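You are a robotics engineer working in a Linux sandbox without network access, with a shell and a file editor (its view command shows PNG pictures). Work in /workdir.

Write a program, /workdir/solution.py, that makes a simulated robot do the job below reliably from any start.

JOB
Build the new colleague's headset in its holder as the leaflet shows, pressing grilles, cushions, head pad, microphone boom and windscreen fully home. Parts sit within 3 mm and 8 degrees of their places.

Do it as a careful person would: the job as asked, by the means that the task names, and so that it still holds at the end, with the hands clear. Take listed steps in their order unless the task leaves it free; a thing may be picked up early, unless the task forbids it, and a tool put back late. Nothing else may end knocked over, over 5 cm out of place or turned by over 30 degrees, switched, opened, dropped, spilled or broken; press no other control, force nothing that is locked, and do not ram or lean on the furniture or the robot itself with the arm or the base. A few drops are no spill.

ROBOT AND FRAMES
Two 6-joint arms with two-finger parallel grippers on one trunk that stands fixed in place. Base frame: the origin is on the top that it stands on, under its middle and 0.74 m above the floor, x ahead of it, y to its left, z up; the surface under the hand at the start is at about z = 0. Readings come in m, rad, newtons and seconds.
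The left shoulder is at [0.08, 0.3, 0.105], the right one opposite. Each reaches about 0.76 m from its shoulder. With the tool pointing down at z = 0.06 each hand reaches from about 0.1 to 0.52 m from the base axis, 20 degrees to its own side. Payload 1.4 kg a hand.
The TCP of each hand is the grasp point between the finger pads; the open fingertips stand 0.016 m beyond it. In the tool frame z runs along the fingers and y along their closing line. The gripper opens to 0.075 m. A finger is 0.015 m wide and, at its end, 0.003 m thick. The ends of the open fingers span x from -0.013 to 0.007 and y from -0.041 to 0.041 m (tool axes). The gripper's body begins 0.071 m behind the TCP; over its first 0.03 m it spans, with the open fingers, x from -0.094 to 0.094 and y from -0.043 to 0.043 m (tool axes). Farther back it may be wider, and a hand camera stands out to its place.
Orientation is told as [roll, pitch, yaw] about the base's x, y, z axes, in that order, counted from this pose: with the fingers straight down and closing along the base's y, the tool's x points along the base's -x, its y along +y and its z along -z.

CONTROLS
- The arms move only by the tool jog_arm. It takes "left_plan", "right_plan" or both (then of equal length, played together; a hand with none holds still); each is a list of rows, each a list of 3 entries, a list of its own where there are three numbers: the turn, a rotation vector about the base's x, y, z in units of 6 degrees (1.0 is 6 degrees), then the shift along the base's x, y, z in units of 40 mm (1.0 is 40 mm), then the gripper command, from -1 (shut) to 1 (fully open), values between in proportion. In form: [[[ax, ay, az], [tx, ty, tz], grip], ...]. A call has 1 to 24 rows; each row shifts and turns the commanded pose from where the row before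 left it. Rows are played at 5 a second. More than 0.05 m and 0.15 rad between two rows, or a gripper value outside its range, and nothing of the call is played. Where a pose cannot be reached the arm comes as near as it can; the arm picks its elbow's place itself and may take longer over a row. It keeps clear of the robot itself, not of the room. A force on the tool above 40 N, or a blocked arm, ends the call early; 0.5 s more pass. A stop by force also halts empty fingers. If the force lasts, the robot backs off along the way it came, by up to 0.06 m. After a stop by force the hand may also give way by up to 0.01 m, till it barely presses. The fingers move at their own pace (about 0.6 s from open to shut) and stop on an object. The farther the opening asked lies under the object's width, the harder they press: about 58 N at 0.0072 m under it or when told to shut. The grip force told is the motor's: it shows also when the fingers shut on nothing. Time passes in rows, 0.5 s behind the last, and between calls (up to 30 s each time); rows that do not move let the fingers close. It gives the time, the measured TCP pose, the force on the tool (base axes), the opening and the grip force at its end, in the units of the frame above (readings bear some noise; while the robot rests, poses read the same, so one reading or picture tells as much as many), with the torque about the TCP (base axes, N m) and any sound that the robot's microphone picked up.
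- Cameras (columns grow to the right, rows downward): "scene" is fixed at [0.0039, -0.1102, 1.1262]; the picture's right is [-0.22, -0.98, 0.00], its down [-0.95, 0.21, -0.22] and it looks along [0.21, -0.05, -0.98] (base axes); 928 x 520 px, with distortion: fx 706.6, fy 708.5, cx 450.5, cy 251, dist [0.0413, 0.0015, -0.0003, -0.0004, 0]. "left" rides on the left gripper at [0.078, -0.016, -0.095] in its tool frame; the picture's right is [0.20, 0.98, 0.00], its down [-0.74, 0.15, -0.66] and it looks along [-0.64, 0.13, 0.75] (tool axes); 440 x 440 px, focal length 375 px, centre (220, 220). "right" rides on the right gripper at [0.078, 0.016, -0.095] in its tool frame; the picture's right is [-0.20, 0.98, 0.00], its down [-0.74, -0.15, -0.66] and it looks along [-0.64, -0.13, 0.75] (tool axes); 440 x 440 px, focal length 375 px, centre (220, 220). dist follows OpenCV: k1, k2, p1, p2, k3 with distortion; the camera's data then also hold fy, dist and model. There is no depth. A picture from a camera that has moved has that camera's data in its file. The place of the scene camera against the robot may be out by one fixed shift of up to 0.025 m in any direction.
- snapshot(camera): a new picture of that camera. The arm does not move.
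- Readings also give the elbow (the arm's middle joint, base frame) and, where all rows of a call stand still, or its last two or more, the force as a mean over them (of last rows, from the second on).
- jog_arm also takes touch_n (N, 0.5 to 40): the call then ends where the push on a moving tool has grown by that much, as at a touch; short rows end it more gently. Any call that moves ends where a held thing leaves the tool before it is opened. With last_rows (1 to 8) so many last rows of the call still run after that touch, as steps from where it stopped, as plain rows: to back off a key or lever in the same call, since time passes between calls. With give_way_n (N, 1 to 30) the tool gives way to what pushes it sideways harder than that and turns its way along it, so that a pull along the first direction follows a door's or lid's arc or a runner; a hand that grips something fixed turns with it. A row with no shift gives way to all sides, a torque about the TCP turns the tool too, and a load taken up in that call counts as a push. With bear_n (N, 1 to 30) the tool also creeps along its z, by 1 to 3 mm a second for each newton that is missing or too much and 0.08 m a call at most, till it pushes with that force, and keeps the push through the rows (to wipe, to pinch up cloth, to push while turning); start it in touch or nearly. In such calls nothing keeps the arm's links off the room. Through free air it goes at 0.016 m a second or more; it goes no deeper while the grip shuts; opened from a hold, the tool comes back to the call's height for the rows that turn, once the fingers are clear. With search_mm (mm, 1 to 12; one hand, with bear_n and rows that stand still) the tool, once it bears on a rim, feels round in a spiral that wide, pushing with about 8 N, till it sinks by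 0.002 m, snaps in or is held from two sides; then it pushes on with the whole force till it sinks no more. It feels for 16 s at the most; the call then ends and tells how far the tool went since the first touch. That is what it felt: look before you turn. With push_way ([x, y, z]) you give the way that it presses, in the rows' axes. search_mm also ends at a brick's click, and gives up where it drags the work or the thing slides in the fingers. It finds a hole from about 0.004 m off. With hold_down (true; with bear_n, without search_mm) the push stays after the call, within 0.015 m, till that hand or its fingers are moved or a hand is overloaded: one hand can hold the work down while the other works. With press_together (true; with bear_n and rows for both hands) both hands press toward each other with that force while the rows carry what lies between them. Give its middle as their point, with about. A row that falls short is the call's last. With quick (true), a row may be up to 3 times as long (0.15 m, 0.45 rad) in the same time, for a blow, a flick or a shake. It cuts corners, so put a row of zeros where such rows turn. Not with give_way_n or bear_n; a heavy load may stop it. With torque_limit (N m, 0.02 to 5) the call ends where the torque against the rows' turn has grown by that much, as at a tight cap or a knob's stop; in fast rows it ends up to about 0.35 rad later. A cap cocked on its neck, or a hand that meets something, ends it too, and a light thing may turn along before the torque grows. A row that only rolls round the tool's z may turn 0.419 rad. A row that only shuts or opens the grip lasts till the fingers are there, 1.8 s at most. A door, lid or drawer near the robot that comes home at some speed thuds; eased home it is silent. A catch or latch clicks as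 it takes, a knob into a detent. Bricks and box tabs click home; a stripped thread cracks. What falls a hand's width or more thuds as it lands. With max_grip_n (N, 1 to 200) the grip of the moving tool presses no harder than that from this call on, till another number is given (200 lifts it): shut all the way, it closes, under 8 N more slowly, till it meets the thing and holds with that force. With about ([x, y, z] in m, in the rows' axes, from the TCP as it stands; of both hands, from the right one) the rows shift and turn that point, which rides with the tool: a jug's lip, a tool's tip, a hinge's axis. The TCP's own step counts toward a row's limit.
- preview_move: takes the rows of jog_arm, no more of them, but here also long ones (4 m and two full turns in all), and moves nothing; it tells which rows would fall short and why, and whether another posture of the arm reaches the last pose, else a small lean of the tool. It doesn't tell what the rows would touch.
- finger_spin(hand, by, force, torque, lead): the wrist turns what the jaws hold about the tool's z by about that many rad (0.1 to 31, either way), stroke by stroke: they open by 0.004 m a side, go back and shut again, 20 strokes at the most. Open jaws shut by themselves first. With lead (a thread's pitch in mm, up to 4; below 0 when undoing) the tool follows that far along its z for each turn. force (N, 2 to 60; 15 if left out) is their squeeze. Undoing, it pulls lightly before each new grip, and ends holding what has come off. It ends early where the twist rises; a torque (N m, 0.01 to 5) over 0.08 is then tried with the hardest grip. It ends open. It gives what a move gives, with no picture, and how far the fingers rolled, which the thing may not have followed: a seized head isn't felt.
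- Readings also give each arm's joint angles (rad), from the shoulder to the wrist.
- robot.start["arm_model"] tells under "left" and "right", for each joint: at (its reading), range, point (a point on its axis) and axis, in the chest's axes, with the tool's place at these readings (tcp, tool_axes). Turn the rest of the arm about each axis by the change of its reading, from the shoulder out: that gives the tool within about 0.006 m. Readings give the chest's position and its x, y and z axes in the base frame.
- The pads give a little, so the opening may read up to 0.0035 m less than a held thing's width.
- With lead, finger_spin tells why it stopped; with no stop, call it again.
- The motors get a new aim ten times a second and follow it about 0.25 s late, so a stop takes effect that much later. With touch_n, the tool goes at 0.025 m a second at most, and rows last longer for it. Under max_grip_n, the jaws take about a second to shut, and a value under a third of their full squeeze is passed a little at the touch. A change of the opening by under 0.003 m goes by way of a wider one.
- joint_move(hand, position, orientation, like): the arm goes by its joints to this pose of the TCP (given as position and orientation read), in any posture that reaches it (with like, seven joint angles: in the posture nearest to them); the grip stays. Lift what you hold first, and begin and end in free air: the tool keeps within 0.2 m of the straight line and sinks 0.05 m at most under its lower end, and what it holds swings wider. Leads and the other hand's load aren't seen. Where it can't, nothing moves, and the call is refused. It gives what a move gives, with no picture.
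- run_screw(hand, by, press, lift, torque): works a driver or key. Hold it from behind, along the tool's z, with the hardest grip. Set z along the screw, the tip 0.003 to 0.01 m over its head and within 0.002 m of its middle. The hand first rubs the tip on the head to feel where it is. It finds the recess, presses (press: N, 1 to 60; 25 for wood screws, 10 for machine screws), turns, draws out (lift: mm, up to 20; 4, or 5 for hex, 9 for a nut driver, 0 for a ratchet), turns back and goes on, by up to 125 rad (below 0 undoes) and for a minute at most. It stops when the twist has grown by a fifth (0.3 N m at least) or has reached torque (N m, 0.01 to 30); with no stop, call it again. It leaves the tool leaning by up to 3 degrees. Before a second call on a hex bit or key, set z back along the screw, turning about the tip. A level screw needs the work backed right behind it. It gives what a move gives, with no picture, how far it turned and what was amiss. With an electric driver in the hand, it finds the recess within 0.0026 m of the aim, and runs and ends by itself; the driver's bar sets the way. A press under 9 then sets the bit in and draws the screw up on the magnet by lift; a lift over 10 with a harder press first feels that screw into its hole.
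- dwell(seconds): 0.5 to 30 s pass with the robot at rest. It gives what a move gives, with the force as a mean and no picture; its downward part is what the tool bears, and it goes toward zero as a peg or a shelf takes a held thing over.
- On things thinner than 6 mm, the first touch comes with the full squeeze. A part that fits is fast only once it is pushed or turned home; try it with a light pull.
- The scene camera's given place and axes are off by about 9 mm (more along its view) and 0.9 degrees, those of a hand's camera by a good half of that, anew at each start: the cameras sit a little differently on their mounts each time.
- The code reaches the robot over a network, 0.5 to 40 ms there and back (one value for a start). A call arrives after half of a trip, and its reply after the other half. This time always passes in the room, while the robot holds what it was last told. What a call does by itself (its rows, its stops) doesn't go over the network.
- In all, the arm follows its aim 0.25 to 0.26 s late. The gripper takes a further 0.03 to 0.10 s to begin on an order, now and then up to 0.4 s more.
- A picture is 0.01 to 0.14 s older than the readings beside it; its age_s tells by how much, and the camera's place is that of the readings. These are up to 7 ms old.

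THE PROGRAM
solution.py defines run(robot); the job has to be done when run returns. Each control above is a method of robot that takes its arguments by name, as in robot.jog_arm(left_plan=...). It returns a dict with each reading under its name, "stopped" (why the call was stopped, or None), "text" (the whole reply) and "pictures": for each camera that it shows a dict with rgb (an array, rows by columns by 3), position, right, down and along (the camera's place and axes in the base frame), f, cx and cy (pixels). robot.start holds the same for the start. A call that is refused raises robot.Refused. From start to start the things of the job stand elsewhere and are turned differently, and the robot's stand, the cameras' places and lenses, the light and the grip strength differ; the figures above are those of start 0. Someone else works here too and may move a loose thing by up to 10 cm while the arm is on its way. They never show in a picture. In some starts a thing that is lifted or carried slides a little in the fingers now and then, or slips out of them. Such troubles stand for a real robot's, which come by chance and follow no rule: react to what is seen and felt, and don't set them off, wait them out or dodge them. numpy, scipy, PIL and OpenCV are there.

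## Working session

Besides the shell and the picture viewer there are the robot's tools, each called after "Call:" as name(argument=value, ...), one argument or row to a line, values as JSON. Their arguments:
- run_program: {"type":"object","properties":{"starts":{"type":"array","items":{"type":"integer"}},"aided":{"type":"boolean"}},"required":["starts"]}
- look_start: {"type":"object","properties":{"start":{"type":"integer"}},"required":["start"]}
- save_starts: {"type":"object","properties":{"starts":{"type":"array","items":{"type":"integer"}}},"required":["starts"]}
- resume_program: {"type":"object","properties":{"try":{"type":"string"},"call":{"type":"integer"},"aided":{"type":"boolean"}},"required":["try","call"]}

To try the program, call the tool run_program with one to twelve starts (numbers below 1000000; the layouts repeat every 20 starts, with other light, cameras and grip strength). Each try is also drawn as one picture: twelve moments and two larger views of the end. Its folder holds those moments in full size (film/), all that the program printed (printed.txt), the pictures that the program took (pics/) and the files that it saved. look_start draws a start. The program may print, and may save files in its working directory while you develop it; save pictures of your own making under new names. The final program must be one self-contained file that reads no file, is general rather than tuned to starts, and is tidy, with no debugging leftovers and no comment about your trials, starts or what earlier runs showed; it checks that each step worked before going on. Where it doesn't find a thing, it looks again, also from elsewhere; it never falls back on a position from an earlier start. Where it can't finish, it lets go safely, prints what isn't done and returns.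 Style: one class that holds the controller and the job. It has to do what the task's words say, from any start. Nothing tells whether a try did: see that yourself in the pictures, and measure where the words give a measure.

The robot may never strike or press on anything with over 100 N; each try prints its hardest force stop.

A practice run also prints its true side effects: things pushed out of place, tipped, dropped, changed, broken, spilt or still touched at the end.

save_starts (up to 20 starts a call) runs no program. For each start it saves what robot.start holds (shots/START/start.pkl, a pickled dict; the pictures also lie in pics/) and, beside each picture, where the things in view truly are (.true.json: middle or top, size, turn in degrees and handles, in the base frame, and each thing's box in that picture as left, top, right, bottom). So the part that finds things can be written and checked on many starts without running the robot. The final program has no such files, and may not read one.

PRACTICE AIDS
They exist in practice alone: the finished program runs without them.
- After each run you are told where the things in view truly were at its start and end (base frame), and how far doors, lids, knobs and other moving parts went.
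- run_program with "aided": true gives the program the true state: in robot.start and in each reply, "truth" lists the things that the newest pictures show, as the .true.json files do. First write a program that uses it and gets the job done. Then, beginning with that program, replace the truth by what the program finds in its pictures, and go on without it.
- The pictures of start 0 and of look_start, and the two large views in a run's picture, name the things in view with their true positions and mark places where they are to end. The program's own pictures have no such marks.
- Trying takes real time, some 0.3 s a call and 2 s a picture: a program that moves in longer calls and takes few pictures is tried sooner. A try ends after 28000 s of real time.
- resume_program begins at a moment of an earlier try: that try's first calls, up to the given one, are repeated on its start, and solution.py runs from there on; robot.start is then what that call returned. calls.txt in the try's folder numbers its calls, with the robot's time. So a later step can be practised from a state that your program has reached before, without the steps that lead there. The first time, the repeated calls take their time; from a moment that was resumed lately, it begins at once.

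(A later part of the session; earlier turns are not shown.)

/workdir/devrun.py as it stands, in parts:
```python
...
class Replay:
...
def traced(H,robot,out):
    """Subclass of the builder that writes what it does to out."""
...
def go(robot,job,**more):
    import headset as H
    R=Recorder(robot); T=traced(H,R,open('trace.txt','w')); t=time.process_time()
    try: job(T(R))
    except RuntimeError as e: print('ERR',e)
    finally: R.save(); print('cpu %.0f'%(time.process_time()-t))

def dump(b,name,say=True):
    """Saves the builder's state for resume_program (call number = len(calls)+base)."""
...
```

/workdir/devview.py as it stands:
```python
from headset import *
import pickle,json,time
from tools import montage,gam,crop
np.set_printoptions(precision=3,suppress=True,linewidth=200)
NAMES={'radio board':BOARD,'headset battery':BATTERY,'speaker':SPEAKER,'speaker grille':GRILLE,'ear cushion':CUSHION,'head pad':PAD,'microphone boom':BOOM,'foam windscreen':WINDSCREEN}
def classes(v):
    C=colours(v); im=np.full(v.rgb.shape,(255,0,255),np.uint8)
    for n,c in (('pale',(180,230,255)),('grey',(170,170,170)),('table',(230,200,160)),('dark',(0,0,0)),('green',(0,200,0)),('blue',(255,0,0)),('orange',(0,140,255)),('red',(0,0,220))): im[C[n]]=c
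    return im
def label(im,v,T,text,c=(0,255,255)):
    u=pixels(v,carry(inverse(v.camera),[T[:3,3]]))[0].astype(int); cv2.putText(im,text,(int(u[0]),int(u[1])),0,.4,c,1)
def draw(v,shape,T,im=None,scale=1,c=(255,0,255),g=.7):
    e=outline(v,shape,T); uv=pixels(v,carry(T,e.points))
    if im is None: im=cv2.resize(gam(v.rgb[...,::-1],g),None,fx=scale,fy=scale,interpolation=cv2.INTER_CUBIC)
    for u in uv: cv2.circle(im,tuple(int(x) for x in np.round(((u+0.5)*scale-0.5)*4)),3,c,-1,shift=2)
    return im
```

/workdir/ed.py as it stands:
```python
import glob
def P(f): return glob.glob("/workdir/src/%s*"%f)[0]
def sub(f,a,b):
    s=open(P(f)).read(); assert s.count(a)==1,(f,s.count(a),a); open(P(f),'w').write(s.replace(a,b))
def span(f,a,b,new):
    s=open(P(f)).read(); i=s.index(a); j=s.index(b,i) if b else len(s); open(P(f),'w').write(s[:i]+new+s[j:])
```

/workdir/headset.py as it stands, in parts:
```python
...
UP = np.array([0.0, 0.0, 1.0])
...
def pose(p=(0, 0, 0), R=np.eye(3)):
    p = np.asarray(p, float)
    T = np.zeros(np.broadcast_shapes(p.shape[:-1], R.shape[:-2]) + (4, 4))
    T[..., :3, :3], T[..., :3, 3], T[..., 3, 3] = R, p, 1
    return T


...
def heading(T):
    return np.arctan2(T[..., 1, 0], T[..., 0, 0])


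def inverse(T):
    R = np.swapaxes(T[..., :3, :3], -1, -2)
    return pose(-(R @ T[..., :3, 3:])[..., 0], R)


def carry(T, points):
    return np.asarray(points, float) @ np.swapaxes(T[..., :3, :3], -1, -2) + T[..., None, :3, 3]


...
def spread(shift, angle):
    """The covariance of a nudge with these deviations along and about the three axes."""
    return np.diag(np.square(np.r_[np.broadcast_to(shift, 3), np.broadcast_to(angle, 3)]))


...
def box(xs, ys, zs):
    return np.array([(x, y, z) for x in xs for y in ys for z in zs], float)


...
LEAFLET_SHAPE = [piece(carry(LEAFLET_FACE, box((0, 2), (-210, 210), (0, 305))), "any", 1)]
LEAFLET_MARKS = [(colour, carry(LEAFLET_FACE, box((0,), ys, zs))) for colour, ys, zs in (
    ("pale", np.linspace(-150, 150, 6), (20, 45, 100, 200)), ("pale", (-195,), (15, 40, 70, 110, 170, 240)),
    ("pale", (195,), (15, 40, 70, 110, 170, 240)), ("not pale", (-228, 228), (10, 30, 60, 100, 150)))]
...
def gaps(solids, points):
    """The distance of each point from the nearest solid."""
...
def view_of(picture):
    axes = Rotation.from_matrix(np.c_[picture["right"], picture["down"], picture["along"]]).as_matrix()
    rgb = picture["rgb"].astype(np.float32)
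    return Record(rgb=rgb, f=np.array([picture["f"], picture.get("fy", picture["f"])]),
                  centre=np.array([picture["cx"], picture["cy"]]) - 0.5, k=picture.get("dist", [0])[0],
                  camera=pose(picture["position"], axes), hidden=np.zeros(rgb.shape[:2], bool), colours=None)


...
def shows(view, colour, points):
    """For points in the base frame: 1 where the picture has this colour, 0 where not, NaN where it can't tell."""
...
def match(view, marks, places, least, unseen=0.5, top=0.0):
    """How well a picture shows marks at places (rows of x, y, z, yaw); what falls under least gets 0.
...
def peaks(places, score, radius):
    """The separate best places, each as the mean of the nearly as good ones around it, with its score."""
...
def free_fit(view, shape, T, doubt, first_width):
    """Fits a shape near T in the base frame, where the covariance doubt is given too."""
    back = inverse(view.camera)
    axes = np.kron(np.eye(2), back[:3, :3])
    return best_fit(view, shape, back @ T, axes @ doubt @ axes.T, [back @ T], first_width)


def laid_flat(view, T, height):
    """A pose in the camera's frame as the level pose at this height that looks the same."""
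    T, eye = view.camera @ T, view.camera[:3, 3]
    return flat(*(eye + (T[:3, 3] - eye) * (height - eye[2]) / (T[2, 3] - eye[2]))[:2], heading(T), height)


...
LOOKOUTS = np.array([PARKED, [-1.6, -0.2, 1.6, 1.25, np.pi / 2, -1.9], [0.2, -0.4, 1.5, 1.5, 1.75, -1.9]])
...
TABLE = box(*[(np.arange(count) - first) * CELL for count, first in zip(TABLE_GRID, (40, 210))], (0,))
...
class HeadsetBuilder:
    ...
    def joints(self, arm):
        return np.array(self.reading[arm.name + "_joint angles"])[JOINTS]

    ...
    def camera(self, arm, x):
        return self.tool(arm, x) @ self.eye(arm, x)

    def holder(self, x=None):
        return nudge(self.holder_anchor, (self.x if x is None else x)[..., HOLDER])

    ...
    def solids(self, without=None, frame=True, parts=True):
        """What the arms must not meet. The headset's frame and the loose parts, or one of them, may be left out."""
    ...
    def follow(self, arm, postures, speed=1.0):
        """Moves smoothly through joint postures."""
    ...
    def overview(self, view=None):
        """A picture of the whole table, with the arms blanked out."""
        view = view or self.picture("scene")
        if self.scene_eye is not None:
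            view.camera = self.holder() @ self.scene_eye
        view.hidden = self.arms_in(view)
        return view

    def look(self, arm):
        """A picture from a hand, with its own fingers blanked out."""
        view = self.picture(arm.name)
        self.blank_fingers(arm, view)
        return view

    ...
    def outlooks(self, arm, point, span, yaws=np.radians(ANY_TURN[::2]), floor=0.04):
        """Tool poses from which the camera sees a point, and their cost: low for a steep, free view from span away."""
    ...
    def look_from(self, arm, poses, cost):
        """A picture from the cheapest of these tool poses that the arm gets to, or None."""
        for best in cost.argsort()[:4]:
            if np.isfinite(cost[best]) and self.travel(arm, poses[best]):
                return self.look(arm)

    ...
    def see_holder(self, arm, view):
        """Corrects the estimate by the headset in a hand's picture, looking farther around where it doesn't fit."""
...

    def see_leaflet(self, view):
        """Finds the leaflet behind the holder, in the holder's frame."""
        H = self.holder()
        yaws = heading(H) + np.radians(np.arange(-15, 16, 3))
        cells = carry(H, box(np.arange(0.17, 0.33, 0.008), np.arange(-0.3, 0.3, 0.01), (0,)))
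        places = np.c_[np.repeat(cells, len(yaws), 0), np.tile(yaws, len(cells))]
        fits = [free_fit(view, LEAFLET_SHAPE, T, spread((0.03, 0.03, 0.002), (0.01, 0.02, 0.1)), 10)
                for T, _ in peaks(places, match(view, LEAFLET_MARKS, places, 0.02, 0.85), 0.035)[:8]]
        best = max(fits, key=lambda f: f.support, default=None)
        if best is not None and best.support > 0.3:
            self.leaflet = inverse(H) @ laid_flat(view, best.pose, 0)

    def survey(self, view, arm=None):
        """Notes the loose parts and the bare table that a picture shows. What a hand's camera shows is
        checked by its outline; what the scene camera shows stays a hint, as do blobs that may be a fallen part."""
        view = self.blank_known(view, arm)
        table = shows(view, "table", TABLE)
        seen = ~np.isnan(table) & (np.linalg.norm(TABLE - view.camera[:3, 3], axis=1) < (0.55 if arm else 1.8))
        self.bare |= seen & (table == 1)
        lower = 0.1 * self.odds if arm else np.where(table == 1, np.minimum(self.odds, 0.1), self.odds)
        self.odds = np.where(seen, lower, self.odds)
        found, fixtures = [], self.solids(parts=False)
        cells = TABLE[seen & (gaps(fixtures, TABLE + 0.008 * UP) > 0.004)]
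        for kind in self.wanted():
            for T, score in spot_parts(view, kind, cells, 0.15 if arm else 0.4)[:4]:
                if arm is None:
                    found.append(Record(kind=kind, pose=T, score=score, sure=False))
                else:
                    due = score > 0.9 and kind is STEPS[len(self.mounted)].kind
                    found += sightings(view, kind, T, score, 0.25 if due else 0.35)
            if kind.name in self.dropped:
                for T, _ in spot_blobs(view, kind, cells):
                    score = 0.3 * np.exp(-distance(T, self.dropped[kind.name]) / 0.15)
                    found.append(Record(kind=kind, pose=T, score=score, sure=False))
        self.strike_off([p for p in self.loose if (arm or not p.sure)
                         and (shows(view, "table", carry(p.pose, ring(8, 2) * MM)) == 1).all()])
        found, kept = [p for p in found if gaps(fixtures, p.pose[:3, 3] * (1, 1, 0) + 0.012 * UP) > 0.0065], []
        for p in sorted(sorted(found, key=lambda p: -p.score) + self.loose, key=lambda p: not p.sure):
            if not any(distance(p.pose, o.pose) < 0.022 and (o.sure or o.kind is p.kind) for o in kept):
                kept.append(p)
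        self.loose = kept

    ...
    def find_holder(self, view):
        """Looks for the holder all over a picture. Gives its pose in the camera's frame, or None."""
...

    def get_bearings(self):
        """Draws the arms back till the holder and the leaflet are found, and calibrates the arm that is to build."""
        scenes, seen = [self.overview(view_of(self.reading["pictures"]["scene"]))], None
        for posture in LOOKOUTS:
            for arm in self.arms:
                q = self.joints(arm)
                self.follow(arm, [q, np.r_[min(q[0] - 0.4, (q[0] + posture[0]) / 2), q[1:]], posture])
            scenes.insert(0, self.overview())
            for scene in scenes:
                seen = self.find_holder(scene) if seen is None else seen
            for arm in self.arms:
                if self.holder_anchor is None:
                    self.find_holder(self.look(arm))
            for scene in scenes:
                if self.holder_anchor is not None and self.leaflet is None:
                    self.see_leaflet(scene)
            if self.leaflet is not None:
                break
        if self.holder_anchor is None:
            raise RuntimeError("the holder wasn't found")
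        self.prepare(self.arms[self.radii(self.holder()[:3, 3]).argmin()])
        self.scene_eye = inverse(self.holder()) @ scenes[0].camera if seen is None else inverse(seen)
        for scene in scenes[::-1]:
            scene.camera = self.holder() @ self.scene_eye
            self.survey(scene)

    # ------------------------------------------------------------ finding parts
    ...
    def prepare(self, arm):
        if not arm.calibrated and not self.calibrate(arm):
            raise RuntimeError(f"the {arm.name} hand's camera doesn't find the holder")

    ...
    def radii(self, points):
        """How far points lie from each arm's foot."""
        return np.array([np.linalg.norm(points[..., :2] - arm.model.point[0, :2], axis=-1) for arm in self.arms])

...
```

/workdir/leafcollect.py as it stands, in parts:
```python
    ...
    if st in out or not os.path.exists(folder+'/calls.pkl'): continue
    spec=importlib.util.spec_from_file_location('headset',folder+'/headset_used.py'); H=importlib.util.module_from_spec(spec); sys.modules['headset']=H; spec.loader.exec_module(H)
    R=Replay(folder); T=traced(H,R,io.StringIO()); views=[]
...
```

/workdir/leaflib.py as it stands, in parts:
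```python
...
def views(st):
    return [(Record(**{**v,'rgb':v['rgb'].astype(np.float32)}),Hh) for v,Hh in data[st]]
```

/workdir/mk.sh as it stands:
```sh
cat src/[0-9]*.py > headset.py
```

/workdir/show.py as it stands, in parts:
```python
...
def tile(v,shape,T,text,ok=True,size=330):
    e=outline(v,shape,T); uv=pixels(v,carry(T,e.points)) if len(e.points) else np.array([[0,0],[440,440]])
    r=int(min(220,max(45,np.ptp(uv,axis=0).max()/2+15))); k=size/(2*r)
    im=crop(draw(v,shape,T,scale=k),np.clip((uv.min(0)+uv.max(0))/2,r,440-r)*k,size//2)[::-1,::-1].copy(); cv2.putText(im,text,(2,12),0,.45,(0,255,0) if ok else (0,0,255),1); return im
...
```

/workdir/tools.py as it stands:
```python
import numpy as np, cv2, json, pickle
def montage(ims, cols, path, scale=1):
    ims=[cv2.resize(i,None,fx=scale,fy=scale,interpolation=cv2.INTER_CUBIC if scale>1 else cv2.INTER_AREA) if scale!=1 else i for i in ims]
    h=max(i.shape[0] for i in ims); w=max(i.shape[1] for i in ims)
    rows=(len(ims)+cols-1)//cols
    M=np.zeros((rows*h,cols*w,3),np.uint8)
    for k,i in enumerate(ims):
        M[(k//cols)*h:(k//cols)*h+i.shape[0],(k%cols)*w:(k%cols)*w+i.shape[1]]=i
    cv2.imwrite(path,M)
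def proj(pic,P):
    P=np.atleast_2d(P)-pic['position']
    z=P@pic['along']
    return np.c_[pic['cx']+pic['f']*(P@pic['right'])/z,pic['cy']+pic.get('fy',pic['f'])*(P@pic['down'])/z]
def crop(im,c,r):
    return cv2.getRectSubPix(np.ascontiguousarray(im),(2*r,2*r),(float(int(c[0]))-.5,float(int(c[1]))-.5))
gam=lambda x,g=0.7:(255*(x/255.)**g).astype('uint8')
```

```bash
cd /workdir && cp headset.py headset048.py && rm -rf src_ctx12 && cp -r src src_ctx12 && python3 - <<'E'
from ed import *
span('5','    def see_leaflet(self, view):','    def survey(self','''    def leaflet_fits(self, view):
        """The places behind the holder at which a picture may show the leaflet, in the holder's frame."""
        H = self.holder()
        yaws = heading(H) + np.radians(np.arange(-15, 16, 3))
        cells = carry(H, box(np.arange(0.17, 0.33, 0.008), np.arange(-0.3, 0.3, 0.01), (0,)))
        places = np.c_[np.repeat(cells, len(yaws), 0), np.tile(yaws, len(cells))]
        for T, _ in peaks(places, match(view, LEAFLET_MARKS, places, 0.02, 0.85), 0.035)[:8]:
            found = free_fit(view, LEAFLET_SHAPE, T, spread((0.03, 0.03, 0.004), (0.01, 0.02, 0.1)), 10)
            yield Record(pose=inverse(H) @ laid_flat(view, found.pose, 0), support=found.support)

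    def find_leaflet(self, arm, scenes):
        """Looks for the leaflet from a hand, farther or nearer till it shows well, and in the scene's pictures."""
        fits = [found for scene in scenes for found in self.leaflet_fits(scene)]
        for span in (0.45, 0.55, 0.35):
            view = self.look_from(arm, *self.outlooks(arm, carry(self.holder(), [(0.2, 0, 0.06)])[0], span))
            if view is not None:
                self.see_holder(arm, view)
                fits += self.leaflet_fits(view)
            best = max(fits, key=lambda f: f.support, default=Record(support=0))
            if best.support > 0.5:
                break
        if best.support > 0.3:
            self.leaflet = best.pose

''')
span('5','    def get_bearings(self):',None,'''    def get_bearings(self):
        """Draws the arms back till the holder is found, calibrates the arm that is to build and looks around."""
        scenes, seen = [self.overview(view_of(self.reading["pictures"]["scene"]))], None
        for posture in LOOKOUTS:
            for arm in self.arms:
                q = self.joints(arm)
                self.follow(arm, [q, np.r_[min(q[0] - 0.4, (q[0] + posture[0]) / 2), q[1:]], posture])
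            scenes.insert(0, self.overview())
            for scene in scenes:
                seen = self.find_holder(scene) if seen is None else seen
            for arm in self.arms:
                if self.holder_anchor is None:
                    self.find_holder(self.look(arm))
            if self.holder_anchor is not None:
                break
        else:
            raise RuntimeError("the holder wasn't found")
        arm = self.arms[self.radii(self.holder()[:3, 3]).argmin()]
        self.prepare(arm)
        self.scene_eye = inverse(self.holder()) @ scenes[0].camera if seen is None else inverse(seen)
        for scene in scenes:
            scene.camera = self.holder() @ self.scene_eye
        self.find_leaflet(arm, scenes)
        for scene in scenes[::-1]:
            self.survey(scene)
''')
sub('5','''        table = shows(view, "table", TABLE)
        seen = ~np.isnan(table) & (np.linalg.norm(TABLE - view.camera[:3, 3], axis=1) < (0.55 if arm else 1.8))
''','''        table, fixtures, found = shows(view, "table", TABLE), self.solids(parts=False), []
        seen = ~np.isnan(table) & (np.linalg.norm(TABLE - view.camera[:3, 3], axis=1) < (0.55 if arm else 1.8))
        seen &= gaps(fixtures, TABLE + 0.008 * UP) > 0.004
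''')
sub('5','''        found, fixtures = [], self.solids(parts=False)
        cells = TABLE[seen & (gaps(fixtures, TABLE + 0.008 * UP) > 0.004)]
''','''        cells = TABLE[seen]
''')
E
sh mk.sh; grep -n "leaflet\|get_bearings" devrun.py; cat > solution.py <<'E'
import sys; sys.path.insert(0,'/workdir')
from devrun import *
import headset as H
def job(b):
    old=b.leaflet_fits
    def lf(view):
        r=sorted(old(view),key=lambda f:-f.support)
        print('LF',view.rgb.shape[1],[(f.pose[:2,3].round(3).tolist(),round(float(H.heading(f.pose)/H.DEG),1),round(float(f.support),2)) for f in r[:3]])
        return r
    b.leaflet_fits=lf
    b.get_bearings()
def run(robot): go(robot,job)
E
```

```text
116:    P(open(name+'.state','wb')).dump({k:v for k,v in vars(b).items() if k not in ('robot','mount','salvage','get_bearings','carry_out')}); b.log('STATE',name)
```

Call:
run_program(
  starts=[83,73,64,54,55,56,72,88,42,45,51,59],
)

```text
start 83: the program ran to its end; ended at 43 s after 19 calls; force stops 0; side effects: none; picture: runs/049_start83/film.png
truly, at the start (base frame, m): radio board middle [0.293, 0.061, 0.006], turned 81.0 degrees; speaker middle [0.201, 0.016, 0.006], turned 159.0 degrees; speaker middle [0.624, -0.327, 0.006], turned 98.0 degrees; speaker grille middle [0.225, -0.212, 0.005], turned -178.0 degrees; ear cushion middle [0.287, 0.214, 0.013], turned -88.0 degrees; ear cushion middle [0.566, -0.244, 0.013], turned -96.0 degrees; head pad middle [0.462, -0.276, 0.012], turned -79.0 degrees; microphone boom middle [0.099, 0.11, 0.006], turned 72.0 degrees; foam windscreen middle [0.719, -0.221, 0.011], turned 6.0 degrees; headset frame middle [0.378, -0.117, 0.041], turned -45.0 degrees; leaflet middle [0.565, 0.043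, 0.133], turned -44.0 degrees
truly, at the end (base frame, m): radio board middle [0.293, 0.061, 0.006], turned 81.0 degrees; speaker middle [0.201, 0.016, 0.006], turned 159.0 degrees; speaker middle [0.624, -0.327, 0.006], turned 98.0 degrees; speaker grille middle [0.225, -0.212, 0.005], turned -178.0 degrees; ear cushion middle [0.287, 0.214, 0.013], turned -88.0 degrees; ear cushion middle [0.566, -0.244, 0.013], turned -96.0 degrees; head pad middle [0.462, -0.276, 0.012], turned -79.0 degrees; microphone boom middle [0.099, 0.11, 0.006], turned 72.0 degrees; foam windscreen middle [0.719, -0.221, 0.011], turned 6.0 degrees; headset frame middle [0.378, -0.117, 0.041], turned -45.0 degrees; leaflet middle [0.565, 0.043, 0.133], turned -44.0 degrees
LF 928 [([0.213, -0.044], 3.1, 0.39), ([0.212, -0.041], 2.7, 0.39), ([0.196, -0.08], 13.1, 0.15)]
LF 928 [([0.213, -0.044], 3.2, 0.39), ([0.212, -0.041], 2.7, 0.39), ([0.175, -0.292], -12.9, 0.16)]
LF 440 [([0.208, -0.018], 0.8, 0.63), ([0.206, 0.07], 0.9, 0.54), ([0.207, 0.047], 0.8, 0.52)]
cpu 15

start 73: the program ran to its end; ended at 93 s after 38 calls; force stops 0; side effects: none; picture: runs/049_start73/film.png
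truly, at the start (base frame, m): radio board middle [0.123, 0.167, 0.006], turned 170.0 degrees; headset battery middle [0.29, -0.277, 0.006], turned 115.0 degrees; speaker middle [0.232, -0.185, 0.006], turned -106.0 degrees; speaker middle [0.49, -0.293, 0.006], turned -8.0 degrees; speaker grille middle [0.104, -0.091, 0.005], turned 126.0 degrees; ear cushion middle [0.261, 0.023, 0.013], turned -79.0 degrees; speaker grille middle [0.379, -0.416, 0.005], turned -8.0 degrees; head pad middle [0.552, -0.432, 0.012], turned 134.0 degrees; microphone boom middle [0.086, 0.09, 0.006], turned 58.0 degrees; foam windscreen middle [0.676, -0.285, 0.011], turned 84.0 degrees; headset frame middle [0.378, -0.117, 0.041], turned -45.0 degrees; leaflet middle [0.489, 0.102, 0.133], turned -45.0 degrees
truly, at the end (base frame, m): radio board middle [0.123, 0.167, 0.006], turned 170.0 degrees; headset battery middle [0.29, -0.277, 0.006], turned 115.0 degrees; speaker middle [0.232, -0.185, 0.006], turned -106.0 degrees; speaker middle [0.49, -0.293, 0.006], turned -8.0 degrees; speaker grille middle [0.104, -0.091, 0.005], turned 126.0 degrees; ear cushion middle [0.261, 0.023, 0.013], turned -79.0 degrees; speaker grille middle [0.379, -0.416, 0.005], turned -8.0 degrees; head pad middle [0.552, -0.432, 0.012], turned 134.0 degrees; microphone boom middle [0.086, 0.09, 0.006], turned 58.0 degrees; foam windscreen middle [0.676, -0.285, 0.011], turned 84.0 degrees; headset frame middle [0.378, -0.117, 0.041], turned -45.0 degrees; leaflet middle [0.489, 0.102, 0.133], turned -45.0 degrees
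LF 928 [([0.233, 0.062], 1.3, 0.38), ([0.231, 0.253], -2.0, 0.29), ([0.197, 0.274], -0.2, 0.21)]
LF 928 [([0.233, 0.063], 2.1, 0.36), ([0.231, 0.247], -0.3, 0.33), ([0.231, 0.247], -1.0, 0.28)]
LF 928 [([0.23, 0.245], 0.5, 0.38), ([0.232, 0.062], 1.4, 0.38), ([0.231, 0.243], 0.4, 0.35)]
LF 928 [([0.23, 0.242], 1.3, 0.37), ([0.23, 0.244], 0.6, 0.36), ([0.233, 0.067], 3.3, 0.36)]
LF 440 [([0.198, 0.286], -0.9, 0.54), ([0.199, 0.028], 1.5, 0.42), ([0.201, 0.061], 2.2, 0.41)]
cpu 28

start 64: the program ran to its end; ended at 80 s after 37 calls; force stops 0; side effects: none; picture: runs/049_start64/film.png
truly, at the start (base frame, m): radio board middle [0.117, 0.174, 0.006], turned -33.0 degrees; headset battery middle [0.133, -0.356, 0.006], turned 68.0 degrees; speaker middle [0.214, 0.065, 0.006], turned -63.0 degrees; speaker middle [0.248, -0.306, 0.006], turned 33.0 degrees; speaker grille middle [0.353, 0.169, 0.005], turned -104.0 degrees; ear cushion middle [0.1, -0.012, 0.013], turned 13.0 degrees; speaker grille middle [0.177, -0.182, 0.005], turned 36.0 degrees; ear cushion middle [0.284, -0.51, 0.013], turned 104.0 degrees; head pad middle [0.401, -0.375, 0.012], turned 122.0 degrees; microphone boom middle [0.296, 0.275, 0.006], turned -32.0 degrees; foam windscreen middle [0.253, -0.439, 0.011], turned 3.0 degrees; headset frame middle [0.334, -0.1, 0.041], turned -90.0 degrees; leaflet middle [0.589, -0.1, 0.133], turned -90.0 degrees
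truly, at the end (base frame, m): radio board middle [0.117, 0.174, 0.006], turned -33.0 degrees; speaker middle [0.214, 0.065, 0.006], turned -63.0 degrees; speaker middle [0.248, -0.306, 0.006], turned 33.0 degrees; speaker grille middle [0.353, 0.169, 0.005], turned -104.0 degrees; ear cushion middle [0.1, -0.012, 0.013], turned 13.0 degrees; speaker grille middle [0.177, -0.182, 0.005], turned 36.0 degrees; ear cushion middle [0.284, -0.51, 0.013], turned 104.0 degrees; head pad middle [0.401, -0.375, 0.012], turned 122.0 degrees; microphone boom middle [0.296, 0.275, 0.006], turned -32.0 degrees; foam windscreen middle [0.253, -0.439, 0.011], turned 3.0 degrees; headset frame middle [0.334, -0.1, 0.041], turned -90.0 degrees; leaflet middle [0.589, -0.1, 0.133], turned -90.0 degrees
LF 928 [([0.311, -0.038], -8.3, 0.18), ([0.175, -0.316], -14.4, 0.15), ([0.182, -0.043], 11.7, 0.13)]
LF 928 [([0.215, -0.023], 0.6, 0.54), ([0.311, -0.038], -8.3, 0.18), ([0.253, -0.013], -10.4, 0.14)]
LF 928 [([0.215, -0.023], 0.6, 0.54), ([0.202, -0.029], 4.8, 0.25), ([0.311, -0.18], 5.5, 0.1)]
LF 928 [([0.215, -0.023], 0.6, 0.54), ([0.311, -0.038], -8.3, 0.18), ([0.2, 0.268], 4.5, 0.16)]
LF 440 [([0.216, 0.005], -0.3, 0.58), ([0.216, -0.035], -0.3, 0.53), ([0.217, 0.121], -0.3, 0.46)]
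cpu 16

start 54: the program ran to its end; ended at 44 s after 21 calls; force stops 0; side effects: none; picture: runs/049_start54/film.png
truly, at the start (base frame, m): radio board middle [0.117, 0.016, 0.006], turned 38.0 degrees; headset battery middle [0.176, -0.152, 0.006], turned -87.0 degrees; speaker middle [0.088, -0.053, 0.006], turned 51.0 degrees; speaker grille middle [0.233, 0.213, 0.005], turned 12.0 degrees; ear cushion middle [0.164, 0.133, 0.013], turned 56.0 degrees; speaker grille middle [0.425, -0.243, 0.005], turned 60.0 degrees; ear cushion middle [0.482, -0.155, 0.013], turned 180.0 degrees; head pad middle [0.134, -0.124, 0.012], turned -148.0 degrees; microphone boom middle [0.058, 0.132, 0.006], turned 56.0 degrees; foam windscreen middle [0.536, -0.381, 0.011], turned 82.0 degrees; headset frame middle [0.307, -0.046, 0.041], turned -45.0 degrees; leaflet middle [0.536, 0.066, 0.133], turned -47.0 degrees
truly, at the end (base frame, m): radio board middle [0.117, 0.016, 0.006], turned 38.0 degrees; headset battery middle [0.176, -0.152, 0.006], turned -87.0 degrees; speaker middle [0.088, -0.053, 0.006], turned 51.0 degrees; speaker grille middle [0.233, 0.213, 0.005], turned 12.0 degrees; ear cushion middle [0.164, 0.133, 0.013], turned 56.0 degrees; speaker grille middle [0.425, -0.243, 0.005], turned 60.0 degrees; ear cushion middle [0.482, -0.155, 0.013], turned 180.0 degrees; head pad middle [0.134, -0.124, 0.012], turned -148.0 degrees; microphone boom middle [0.058, 0.132, 0.006], turned 56.0 degrees; foam windscreen middle [0.536, -0.381, 0.011], turned 82.0 degrees; headset frame middle [0.307, -0.046, 0.041], turned -45.0 degrees; leaflet middle [0.536, 0.066, 0.133], turned -47.0 degrees
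LF 928 [([0.304, 0.28], -1.5, 0.24), ([0.208, -0.049], -2.3, 0.21), ([0.208, -0.031], -2.2, 0.21)]
LF 928 [([0.207, -0.047], -2.6, 0.23), ([0.209, -0.017], -2.0, 0.22), ([0.178, 0.263], -11.4, 0.15)]
LF 440 [([0.204, -0.077], -2.4, 0.56), ([0.208, 0.038], -2.3, 0.45), ([0.208, 0.038], -2.3, 0.44)]
cpu 11

start 55: the program ran to its end; ended at 41 s after 19 calls; force stops 0; side effects: none; picture: runs/049_start55/film.png
truly, at the start (base frame, m): radio board middle [0.423, -0.006, 0.006], turned 64.0 degrees; headset battery middle [0.209, -0.384, 0.006], turned 75.0 degrees; speaker middle [0.264, -0.027, 0.006], turned -60.0 degrees; speaker middle [0.261, -0.481, 0.006], turned 149.0 degrees; speaker grille middle [0.168, -0.008, 0.005], turned -71.0 degrees; ear cushion middle [0.469, 0.169, 0.013], turned 4.0 degrees; speaker grille middle [0.328, -0.688, 0.005], turned -48.0 degrees; ear cushion middle [0.394, -0.451, 0.013], turned -56.0 degrees; head pad middle [0.318, -0.566, 0.012], turned -120.0 degrees; microphone boom middle [0.344, 0.11, 0.006], turned 25.0 degrees; foam windscreen middle [0.457, -0.575, 0.011], turned -27.0 degrees; headset frame middle [0.334, -0.2, 0.041], turned -90.0 degrees
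truly, at the end (base frame, m): radio board middle [0.423, -0.006, 0.006], turned 64.0 degrees; headset battery middle [0.209, -0.384, 0.006], turned 75.0 degrees; speaker middle [0.264, -0.027, 0.006], turned -60.0 degrees; speaker middle [0.261, -0.481, 0.006], turned 149.0 degrees; speaker grille middle [0.168, -0.008, 0.005], turned -71.0 degrees; ear cushion middle [0.469, 0.169, 0.013], turned 4.0 degrees; speaker grille middle [0.328, -0.688, 0.005], turned -48.0 degrees; ear cushion middle [0.394, -0.451, 0.013], turned -56.0 degrees; head pad middle [0.318, -0.566, 0.012], turned -120.0 degrees; microphone boom middle [0.344, 0.11, 0.006], turned 25.0 degrees; foam windscreen middle [0.457, -0.575, 0.011], turned -27.0 degrees; headset frame middle [0.334, -0.2, 0.041], turned -90.0 degrees; leaflet middle [0.589, -0.2, 0.133], turned -90.0 degrees
LF 928 [([0.221, -0.007], -0.0, 0.24), ([0.224, -0.006], 1.1, 0.24), ([0.222, 0.052], 0.9, 0.12)]
LF 928 [([0.219, -0.007], -1.0, 0.49), ([0.219, -0.007], -1.0, 0.49), ([0.223, 0.213], -3.7, 0.31)]
LF 440 [([0.216, -0.035], -0.3, 0.52), ([0.216, 0.005], -0.3, 0.47), ([0.217, 0.121], -0.3, 0.46)]
cpu 11

start 56: the program ran to its end; ended at 50 s after 25 calls; force stops 0; side effects: none; picture: runs/049_start56/film.png
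truly, at the start (base frame, m): radio board middle [0.158, -0.244, 0.006], turned -88.0 degrees; headset battery middle [0.2, -0.293, 0.006], turned -145.0 degrees; speaker middle [0.289, 0.229, 0.006], turned -23.0 degrees; speaker middle [0.03, -0.471, 0.006], turned 110.0 degrees; speaker grille middle [0.214, 0.165, 0.005], turned 19.0 degrees; ear cushion middle [0.162, -0.037, 0.013], turned -17.0 degrees; speaker grille middle [0.268, -0.427, 0.005], turned 15.0 degrees; ear cushion middle [0.133, -0.619, 0.013], turned 46.0 degrees; head pad middle [0.462, -0.517, 0.012], turned -18.0 degrees; microphone boom middle [0.256, 0.035, 0.006], turned 32.0 degrees; foam windscreen middle [0.403, -0.455, 0.011], turned 9.0 degrees
truly, at the end (base frame, m): radio board middle [0.158, -0.244, 0.006], turned -88.0 degrees; headset battery middle [0.2, -0.293, 0.006], turned -145.0 degrees; speaker middle [0.289, 0.229, 0.006], turned -23.0 degrees; speaker middle [0.03, -0.471, 0.006], turned 110.0 degrees; speaker grille middle [0.214, 0.165, 0.005], turned 19.0 degrees; ear cushion middle [0.162, -0.037, 0.013], turned -17.0 degrees; speaker grille middle [0.268, -0.427, 0.005], turned 15.0 degrees; ear cushion middle [0.133, -0.619, 0.013], turned 46.0 degrees; head pad middle [0.462, -0.517, 0.012], turned -18.0 degrees; microphone boom middle [0.256, 0.035, 0.006], turned 32.0 degrees; foam windscreen middle [0.403, -0.455, 0.011], turned 9.0 degrees; headset frame middle [0.334, -0.2, 0.041], turned -90.0 degrees; leaflet middle [0.565, -0.133, 0.133], turned -90.0 degrees
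LF 928 [([0.185, 0.069], -1.4, 0.38), ([0.185, 0.069], -1.3, 0.38), ([0.195, 0.064], 1.9, 0.33)]
LF 928 [([0.182, 0.066], 0.6, 0.45), ([0.185, 0.069], -1.4, 0.39), ([0.183, 0.071], -2.3, 0.34)]
LF 440 [([0.193, 0.065], 0.2, 0.46), ([0.197, 0.061], 2.4, 0.44), ([0.194, -0.037], -0.3, 0.29)]
LF 440 [([0.198, 0.278], -0.3, 0.48), ([0.198, 0.063], 0.5, 0.43), ([0.198, 0.063], 0.5, 0.43)]
LF 440 [([0.195, 0.06], 1.3, 0.4), ([0.198, 0.007], 2.6, 0.35), ([0.199, -0.017], 2.7, 0.32)]
cpu 12

start 72: the program ran to its end; ended at 43 s after 19 calls; force stops 0; side effects: none; picture: runs/049_start72/film.png
truly, at the start (base frame, m): headset battery middle [0.254, -0.339, 0.006], turned 32.0 degrees; speaker middle [0.401, -0.434, 0.006], turned 97.0 degrees; speaker grille middle [0.131, 0.007, 0.005], turned -69.0 degrees; ear cushion middle [0.24, 0.253, 0.013], turned 7.0 degrees; speaker grille middle [0.067, -0.498, 0.005], turned -116.0 degrees; ear cushion middle [0.291, -0.616, 0.013], turned -164.0 degrees; head pad middle [0.205, -0.4, 0.012], turned -58.0 degrees; microphone boom middle [0.466, 0.106, 0.006], turned 2.0 degrees; foam windscreen middle [0.443, -0.597, 0.011], turned -26.0 degrees; headset frame middle [0.334, -0.2, 0.041], turned -90.0 degrees; leaflet middle [0.577, -0.204, 0.133], turned -88.0 degrees
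truly, at the end (base frame, m): headset battery middle [0.254, -0.339, 0.006], turned 32.0 degrees; speaker middle [0.247, 0.148, 0.006], turned 19.0 degrees; speaker middle [0.401, -0.434, 0.006], turned 97.0 degrees; ear cushion middle [0.24, 0.253, 0.013], turned 7.0 degrees; speaker grille middle [0.067, -0.498, 0.005], turned -116.0 degrees; ear cushion middle [0.291, -0.616, 0.013], turned -164.0 degrees; head pad middle [0.205, -0.4, 0.012], turned -58.0 degrees; microphone boom middle [0.466, 0.106, 0.006], turned 2.0 degrees; foam windscreen middle [0.443, -0.597, 0.011], turned -26.0 degrees; headset frame middle [0.334, -0.2, 0.041], turned -90.0 degrees; leaflet middle [0.577, -0.204, 0.133], turned -88.0 degrees
LF 928 [([0.204, -0.002], 4.1, 0.56), ([0.213, 0.029], 1.1, 0.34), ([0.217, 0.051], -2.5, 0.23)]
LF 928 [([0.213, 0.025], 1.5, 0.23), ([0.219, -0.058], -2.1, 0.16), ([0.221, -0.018], -5.8, 0.15)]
LF 440 [([0.205, -0.004], 2.3, 0.56), ([0.205, -0.015], 2.5, 0.56), ([0.218, -0.307], 2.7, 0.43)]
cpu 11

start 88: the program ran to its end; ended at 43 s after 19 calls; force stops 0; side effects: none; picture: runs/049_start88/film.png
truly, at the start (base frame, m): radio board middle [0.305, 0.019, 0.006], turned -103.0 degrees; headset battery middle [0.379, -0.53, 0.006], turned 116.0 degrees; speaker middle [0.017, 0.108, 0.006], turned -12.0 degrees; speaker middle [0.475, -0.317, 0.006], turned 113.0 degrees; speaker grille middle [0.195, -0.03, 0.005], turned 68.0 degrees; ear cushion middle [0.215, 0.07, 0.013], turned 27.0 degrees; speaker grille middle [0.346, -0.417, 0.005], turned -73.0 degrees; ear cushion middle [0.715, -0.195, 0.013], turned 102.0 degrees; head pad middle [0.544, -0.348, 0.012], turned 139.0 degrees; microphone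 boom middle [0.186, 0.206, 0.006], turned 31.0 degrees; foam windscreen middle [0.665, -0.284, 0.011], turned 22.0 degrees; headset frame middle [0.378, -0.117, 0.041], turned -45.0 degrees; leaflet middle [0.558, 0.063, 0.133], turned -45.0 degrees
truly, at the end (base frame, m): radio board middle [0.305, 0.019, 0.006], turned -103.0 degrees; headset battery middle [0.379, -0.53, 0.006], turned 116.0 degrees; speaker middle [0.017, 0.108, 0.006], turned -12.0 degrees; speaker middle [0.475, -0.317, 0.006], turned 113.0 degrees; speaker grille middle [0.195, -0.03, 0.005], turned 68.0 degrees; ear cushion middle [0.215, 0.07, 0.013], turned 27.0 degrees; speaker grille middle [0.346, -0.417, 0.005], turned -73.0 degrees; ear cushion middle [0.715, -0.195, 0.013], turned 102.0 degrees; head pad middle [0.544, -0.348, 0.012], turned 139.0 degrees; microphone boom middle [0.186, 0.206, 0.006], turned 31.0 degrees; foam windscreen middle [0.665, -0.284, 0.011], turned 22.0 degrees; headset frame middle [0.378, -0.117, 0.041], turned -45.0 degrees; leaflet middle [0.558, 0.063, 0.133], turned -45.0 degrees
LF 928 [([0.223, -0.008], -1.0, 0.47), ([0.223, -0.008], -1.0, 0.47), ([0.237, -0.048], 4.5, 0.3)]
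LF 928 [([0.223, -0.008], -1.0, 0.48), ([0.217, 0.012], -4.0, 0.32), ([0.208, 0.042], -8.7, 0.29)]
LF 440 [([0.217, 0.051], -0.1, 0.59), ([0.217, -0.006], -0.1, 0.58), ([0.217, -0.114], -0.1, 0.55)]
cpu 12

start 42: the program ran to its end; ended at 42 s after 20 calls; force stops 0; side effects: none; picture: runs/049_start42/film.png
truly, at the start (base frame, m): radio board middle [0.455, 0.187, 0.006], turned -35.0 degrees; headset battery middle [0.392, -0.28, 0.006], turned 0.0 degrees; speaker middle [0.31, 0.039, 0.006], turned 45.0 degrees; speaker middle [0.083, -0.499, 0.006], turned -40.0 degrees; speaker grille middle [0.44, 0.078, 0.005], turned -23.0 degrees; ear cushion middle [0.181, 0.213, 0.013], turned 101.0 degrees; speaker grille middle [0.159, -0.099, 0.005], turned 78.0 degrees; head pad middle [0.262, -0.572, 0.012], turned -179.0 degrees; microphone boom middle [0.291, 0.22, 0.006], turned 26.0 degrees; foam windscreen middle [0.411, -0.539, 0.011], turned 0.0 degrees; leaflet middle [0.573, -0.284, 0.133], turned -91.0 degrees; headset frame middle [0.334, -0.15, 0.041], turned -90.0 degrees
truly, at the end (base frame, m): radio board middle [0.455, 0.187, 0.006], turned -35.0 degrees; headset battery middle [0.392, -0.28, 0.006], turned 0.0 degrees; speaker middle [0.31, 0.039, 0.006], turned 45.0 degrees; speaker middle [0.083, -0.499, 0.006], turned -40.0 degrees; speaker grille middle [0.44, 0.078, 0.005], turned -23.0 degrees; ear cushion middle [0.181, 0.213, 0.013], turned 101.0 degrees; speaker grille middle [0.159, -0.099, 0.005], turned 78.0 degrees; ear cushion middle [0.314, -0.351, 0.013], turned -40.0 degrees; head pad middle [0.262, -0.572, 0.012], turned -179.0 degrees; microphone boom middle [0.291, 0.22, 0.006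], turned 26.0 degrees; foam windscreen middle [0.411, -0.539, 0.011], turned 0.0 degrees; headset frame middle [0.334, -0.15, 0.041], turned -90.0 degrees; leaflet middle [0.573, -0.284, 0.133], turned -91.0 degrees
LF 928 [([0.198, -0.132], -1.0, 0.6), ([0.198, -0.132], -1.0, 0.6), ([0.187, -0.14], 4.6, 0.24)]
LF 928 [([0.198, -0.132], -1.1, 0.58), ([0.184, -0.139], 4.3, 0.24), ([0.168, 0.038], 10.1, 0.18)]
LF 440 [([0.201, -0.129], -1.3, 0.61), ([0.212, -0.126], -1.1, 0.57), ([0.203, -0.028], -1.2, 0.4)]
cpu 10

start 45: the program ran to its end; ended at 42 s after 19 calls; force stops 0; side effects: none; picture: runs/049_start45/film.png
truly, at the start (base frame, m): radio board middle [0.762, 0.395, 0.006], turned -150.0 degrees; headset battery middle [0.132, 0.162, 0.006], turned 72.0 degrees; speaker middle [0.787, 0.318, 0.006], turned -172.0 degrees; speaker middle [0.179, 0.138, 0.006], turned 33.0 degrees; speaker grille middle [0.232, 0.226, 0.005], turned 148.0 degrees; ear cushion middle [0.433, 0.346, 0.013], turned 69.0 degrees; speaker grille middle [0.194, 0.043, 0.005], turned 152.0 degrees; ear cushion middle [-0.026, -0.135, 0.013], turned -147.0 degrees; head pad middle [0.164, -0.054, 0.012], turned 165.0 degrees; microphone boom middle [0.604, 0.237, 0.006], turned -37.0 degrees; foam windscreen middle [0.161, -0.229, 0.011], turned -70.0 degrees; headset frame middle [0.378, 0.117, 0.041], turned -135.0 degrees; leaflet middle [0.558, -0.063, 0.133], turned -135.0 degrees
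truly, at the end (base frame, m): radio board middle [0.762, 0.395, 0.006], turned -150.0 degrees; headset battery middle [0.132, 0.162, 0.006], turned 72.0 degrees; speaker middle [0.787, 0.318, 0.006], turned -172.0 degrees; speaker middle [0.179, 0.138, 0.006], turned 33.0 degrees; speaker grille middle [0.232, 0.226, 0.005], turned 148.0 degrees; ear cushion middle [0.433, 0.346, 0.013], turned 69.0 degrees; speaker grille middle [0.194, 0.043, 0.005], turned 152.0 degrees; ear cushion middle [-0.026, -0.135, 0.013], turned -147.0 degrees; head pad middle [0.164, -0.054, 0.012], turned 165.0 degrees; microphone boom middle [0.604, 0.237, 0.006], turned -37.0 degrees; foam windscreen middle [0.161, -0.229, 0.011], turned -70.0 degrees; headset frame middle [0.378, 0.117, 0.041], turned -135.0 degrees; leaflet middle [0.558, -0.063, 0.133], turned -135.0 degrees
LF 928 [([0.218, -0.006], -1.6, 0.56), ([0.218, -0.006], -1.6, 0.56), ([0.182, 0.02], -0.1, 0.34)]
LF 928 [([0.218, -0.006], -1.5, 0.5), ([0.219, -0.004], -0.6, 0.49), ([0.219, -0.004], -0.6, 0.49)]
LF 440 [([0.217, 0.003], 0.3, 0.56), ([0.217, 0.003], 0.2, 0.56), ([0.217, -0.083], 0.1, 0.5)]
cpu 11

start 51: the program ran to its end; ended at 42 s after 19 calls; force stops 0; side effects: none; picture: runs/049_start51/film.png
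truly, at the start (base frame, m): radio board middle [0.151, -0.116, 0.006], turned -143.0 degrees; headset battery middle [0.188, -0.3, 0.006], turned 131.0 degrees; speaker middle [0.303, -0.037, 0.006], turned 48.0 degrees; speaker middle [0.355, -0.425, 0.006], turned 65.0 degrees; speaker grille middle [0.25, 0.177, 0.005], turned 153.0 degrees; ear cushion middle [0.113, 0.09, 0.013], turned 57.0 degrees; speaker grille middle [0.164, -0.593, 0.005], turned -121.0 degrees; ear cushion middle [0.237, -0.38, 0.013], turned -47.0 degrees; head pad middle [0.267, -0.49, 0.012], turned 121.0 degrees; microphone boom middle [0.327, 0.165, 0.006], turned 9.0 degrees; foam windscreen middle [0.51, -0.503, 0.011], turned 29.0 degrees
truly, at the end (base frame, m): radio board middle [0.151, -0.116, 0.006], turned -143.0 degrees; headset battery middle [0.188, -0.3, 0.006], turned 131.0 degrees; speaker middle [0.303, -0.037, 0.006], turned 48.0 degrees; speaker middle [0.355, -0.425, 0.006], turned 65.0 degrees; ear cushion middle [0.113, 0.09, 0.013], turned 57.0 degrees; speaker grille middle [0.164, -0.593, 0.005], turned -121.0 degrees; ear cushion middle [0.237, -0.38, 0.013], turned -47.0 degrees; head pad middle [0.267, -0.49, 0.012], turned 121.0 degrees; microphone boom middle [0.327, 0.165, 0.006], turned 9.0 degrees; foam windscreen middle [0.51, -0.503, 0.011], turned 29.0 degrees; headset frame middle [0.334, -0.2, 0.041], turned -90.0 degrees; leaflet middle [0.568, -0.23, 0.133], turned -89.0 degrees
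LF 928 [([0.196, -0.035], -0.1, 0.51), ([0.195, -0.034], 0.0, 0.51), ([0.228, 0.294], -11.1, 0.19)]
LF 928 [([0.196, -0.035], -0.2, 0.56), ([0.196, -0.035], -0.1, 0.55), ([0.196, -0.043], 2.4, 0.49)]
LF 440 [([0.196, -0.028], 0.7, 0.4), ([0.176, -0.045], -1.2, 0.21), ([0.205, 0.288], -4.7, 0.2)]
cpu 11

start 59: the program ran to its end; ended at 62 s after 28 calls; force stops 0; side effects: none; picture: runs/049_start59/film.png
truly, at the start (base frame, m): radio board middle [0.146, 0.231, 0.006], turned -84.0 degrees; headset battery middle [0.268, -0.46, 0.006], turned 116.0 degrees; speaker middle [0.27, 0.141, 0.006], turned 167.0 degrees; speaker middle [0.498, -0.605, 0.006], turned 105.0 degrees; speaker grille middle [0.061, -0.16, 0.005], turned -114.0 degrees; ear cushion middle [0.237, -0.023, 0.013], turned 179.0 degrees; speaker grille middle [0.226, -0.599, 0.005], turned -33.0 degrees; ear cushion middle [0.124, -0.503, 0.013], turned 43.0 degrees; head pad middle [0.267, -0.392, 0.012], turned 7.0 degrees; microphone boom middle [0.388, 0.092, 0.006], turned -3.0 degrees; foam windscreen middle [0.357, -0.466, 0.011], turned 1.0 degrees; headset frame middle [0.284, -0.2, 0.041], turned -90.0 degrees
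truly, at the end (base frame, m): radio board middle [0.146, 0.231, 0.006], turned -84.0 degrees; headset battery middle [0.268, -0.46, 0.006], turned 116.0 degrees; speaker middle [0.498, -0.605, 0.006], turned 105.0 degrees; speaker grille middle [0.061, -0.16, 0.005], turned -114.0 degrees; ear cushion middle [0.237, -0.023, 0.013], turned 179.0 degrees; speaker grille middle [0.226, -0.599, 0.005], turned -33.0 degrees; ear cushion middle [0.124, -0.503, 0.013], turned 43.0 degrees; head pad middle [0.267, -0.392, 0.012], turned 7.0 degrees; microphone boom middle [0.388, 0.092, 0.006], turned -3.0 degrees; foam windscreen middle [0.357, -0.466, 0.011], turned 1.0 degrees; headset frame middle [0.284, -0.2, 0.041], turned -90.0 degrees; leaflet middle [0.529, -0.138, 0.133], turned -89.0 degrees
LF 928 [([0.206, 0.063], 1.9, 0.59), ([0.206, 0.062], 1.9, 0.59), ([0.208, 0.005], 1.6, 0.36)]
LF 928 [([0.205, 0.062], 1.9, 0.55), ([0.168, 0.04], -0.4, 0.39), ([0.197, 0.04], 5.3, 0.24)]
LF 928 [([0.206, 0.063], 2.0, 0.52), ([0.206, 0.062], 1.9, 0.52), ([0.206, 0.062], 1.9, 0.52)]
LF 440 [([0.208, 0.058], 1.3, 0.58), ([0.207, 0.096], 1.3, 0.52), ([0.21, -0.049], 1.3, 0.47)]
cpu 13
```

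```bash
cd /workdir && cat > leafcollect2.py <<'E'
import sys,glob
from devrun import *
from devview import *
import io, os, importlib.util, json
out={}; ims=[]
for folder in sorted(glob.glob('/workdir/runs/049_start*')):
    st=int(folder.split('start')[1])
    spec=importlib.util.spec_from_file_location('headset',folder+'/headset_used.py'); H=importlib.util.module_from_spec(spec); sys.modules['headset']=H; spec.loader.exec_module(H)
    R=Replay(folder); T=traced(H,R,io.StringIO()); views=[]
    class W(T):
        def leaflet_fits(s,view):
            views.append((dict(vars(view)),s.holder())); return T.leaflet_fits(s,view)
    b=W(R); b.get_bearings()
    for v,_ in views: v['colours']=None; v['rgb']=v['rgb'].astype(np.uint8)
    out[st]=views
    v=[v for v,_ in views if v['rgb'].shape[1]==440][0]
    im=gam(v['rgb'][...,::-1].copy()); cv2.putText(im,str(st),(10,30),0,1,(0,0,255),2); ims.append(cv2.resize(im,(330,330)))
pickle.dump(out,open('/workdir/leafviews2.pkl','wb'))
if os.path.exists('v/a.png'): os.remove('v/a.png')
cv2.imwrite('v/a.png',np.vstack([np.hstack(ims[i:i+4]) for i in range(0,12,4)]))
E
timeout 570 python3 leafcollect2.py
```

```text
(no output)
```

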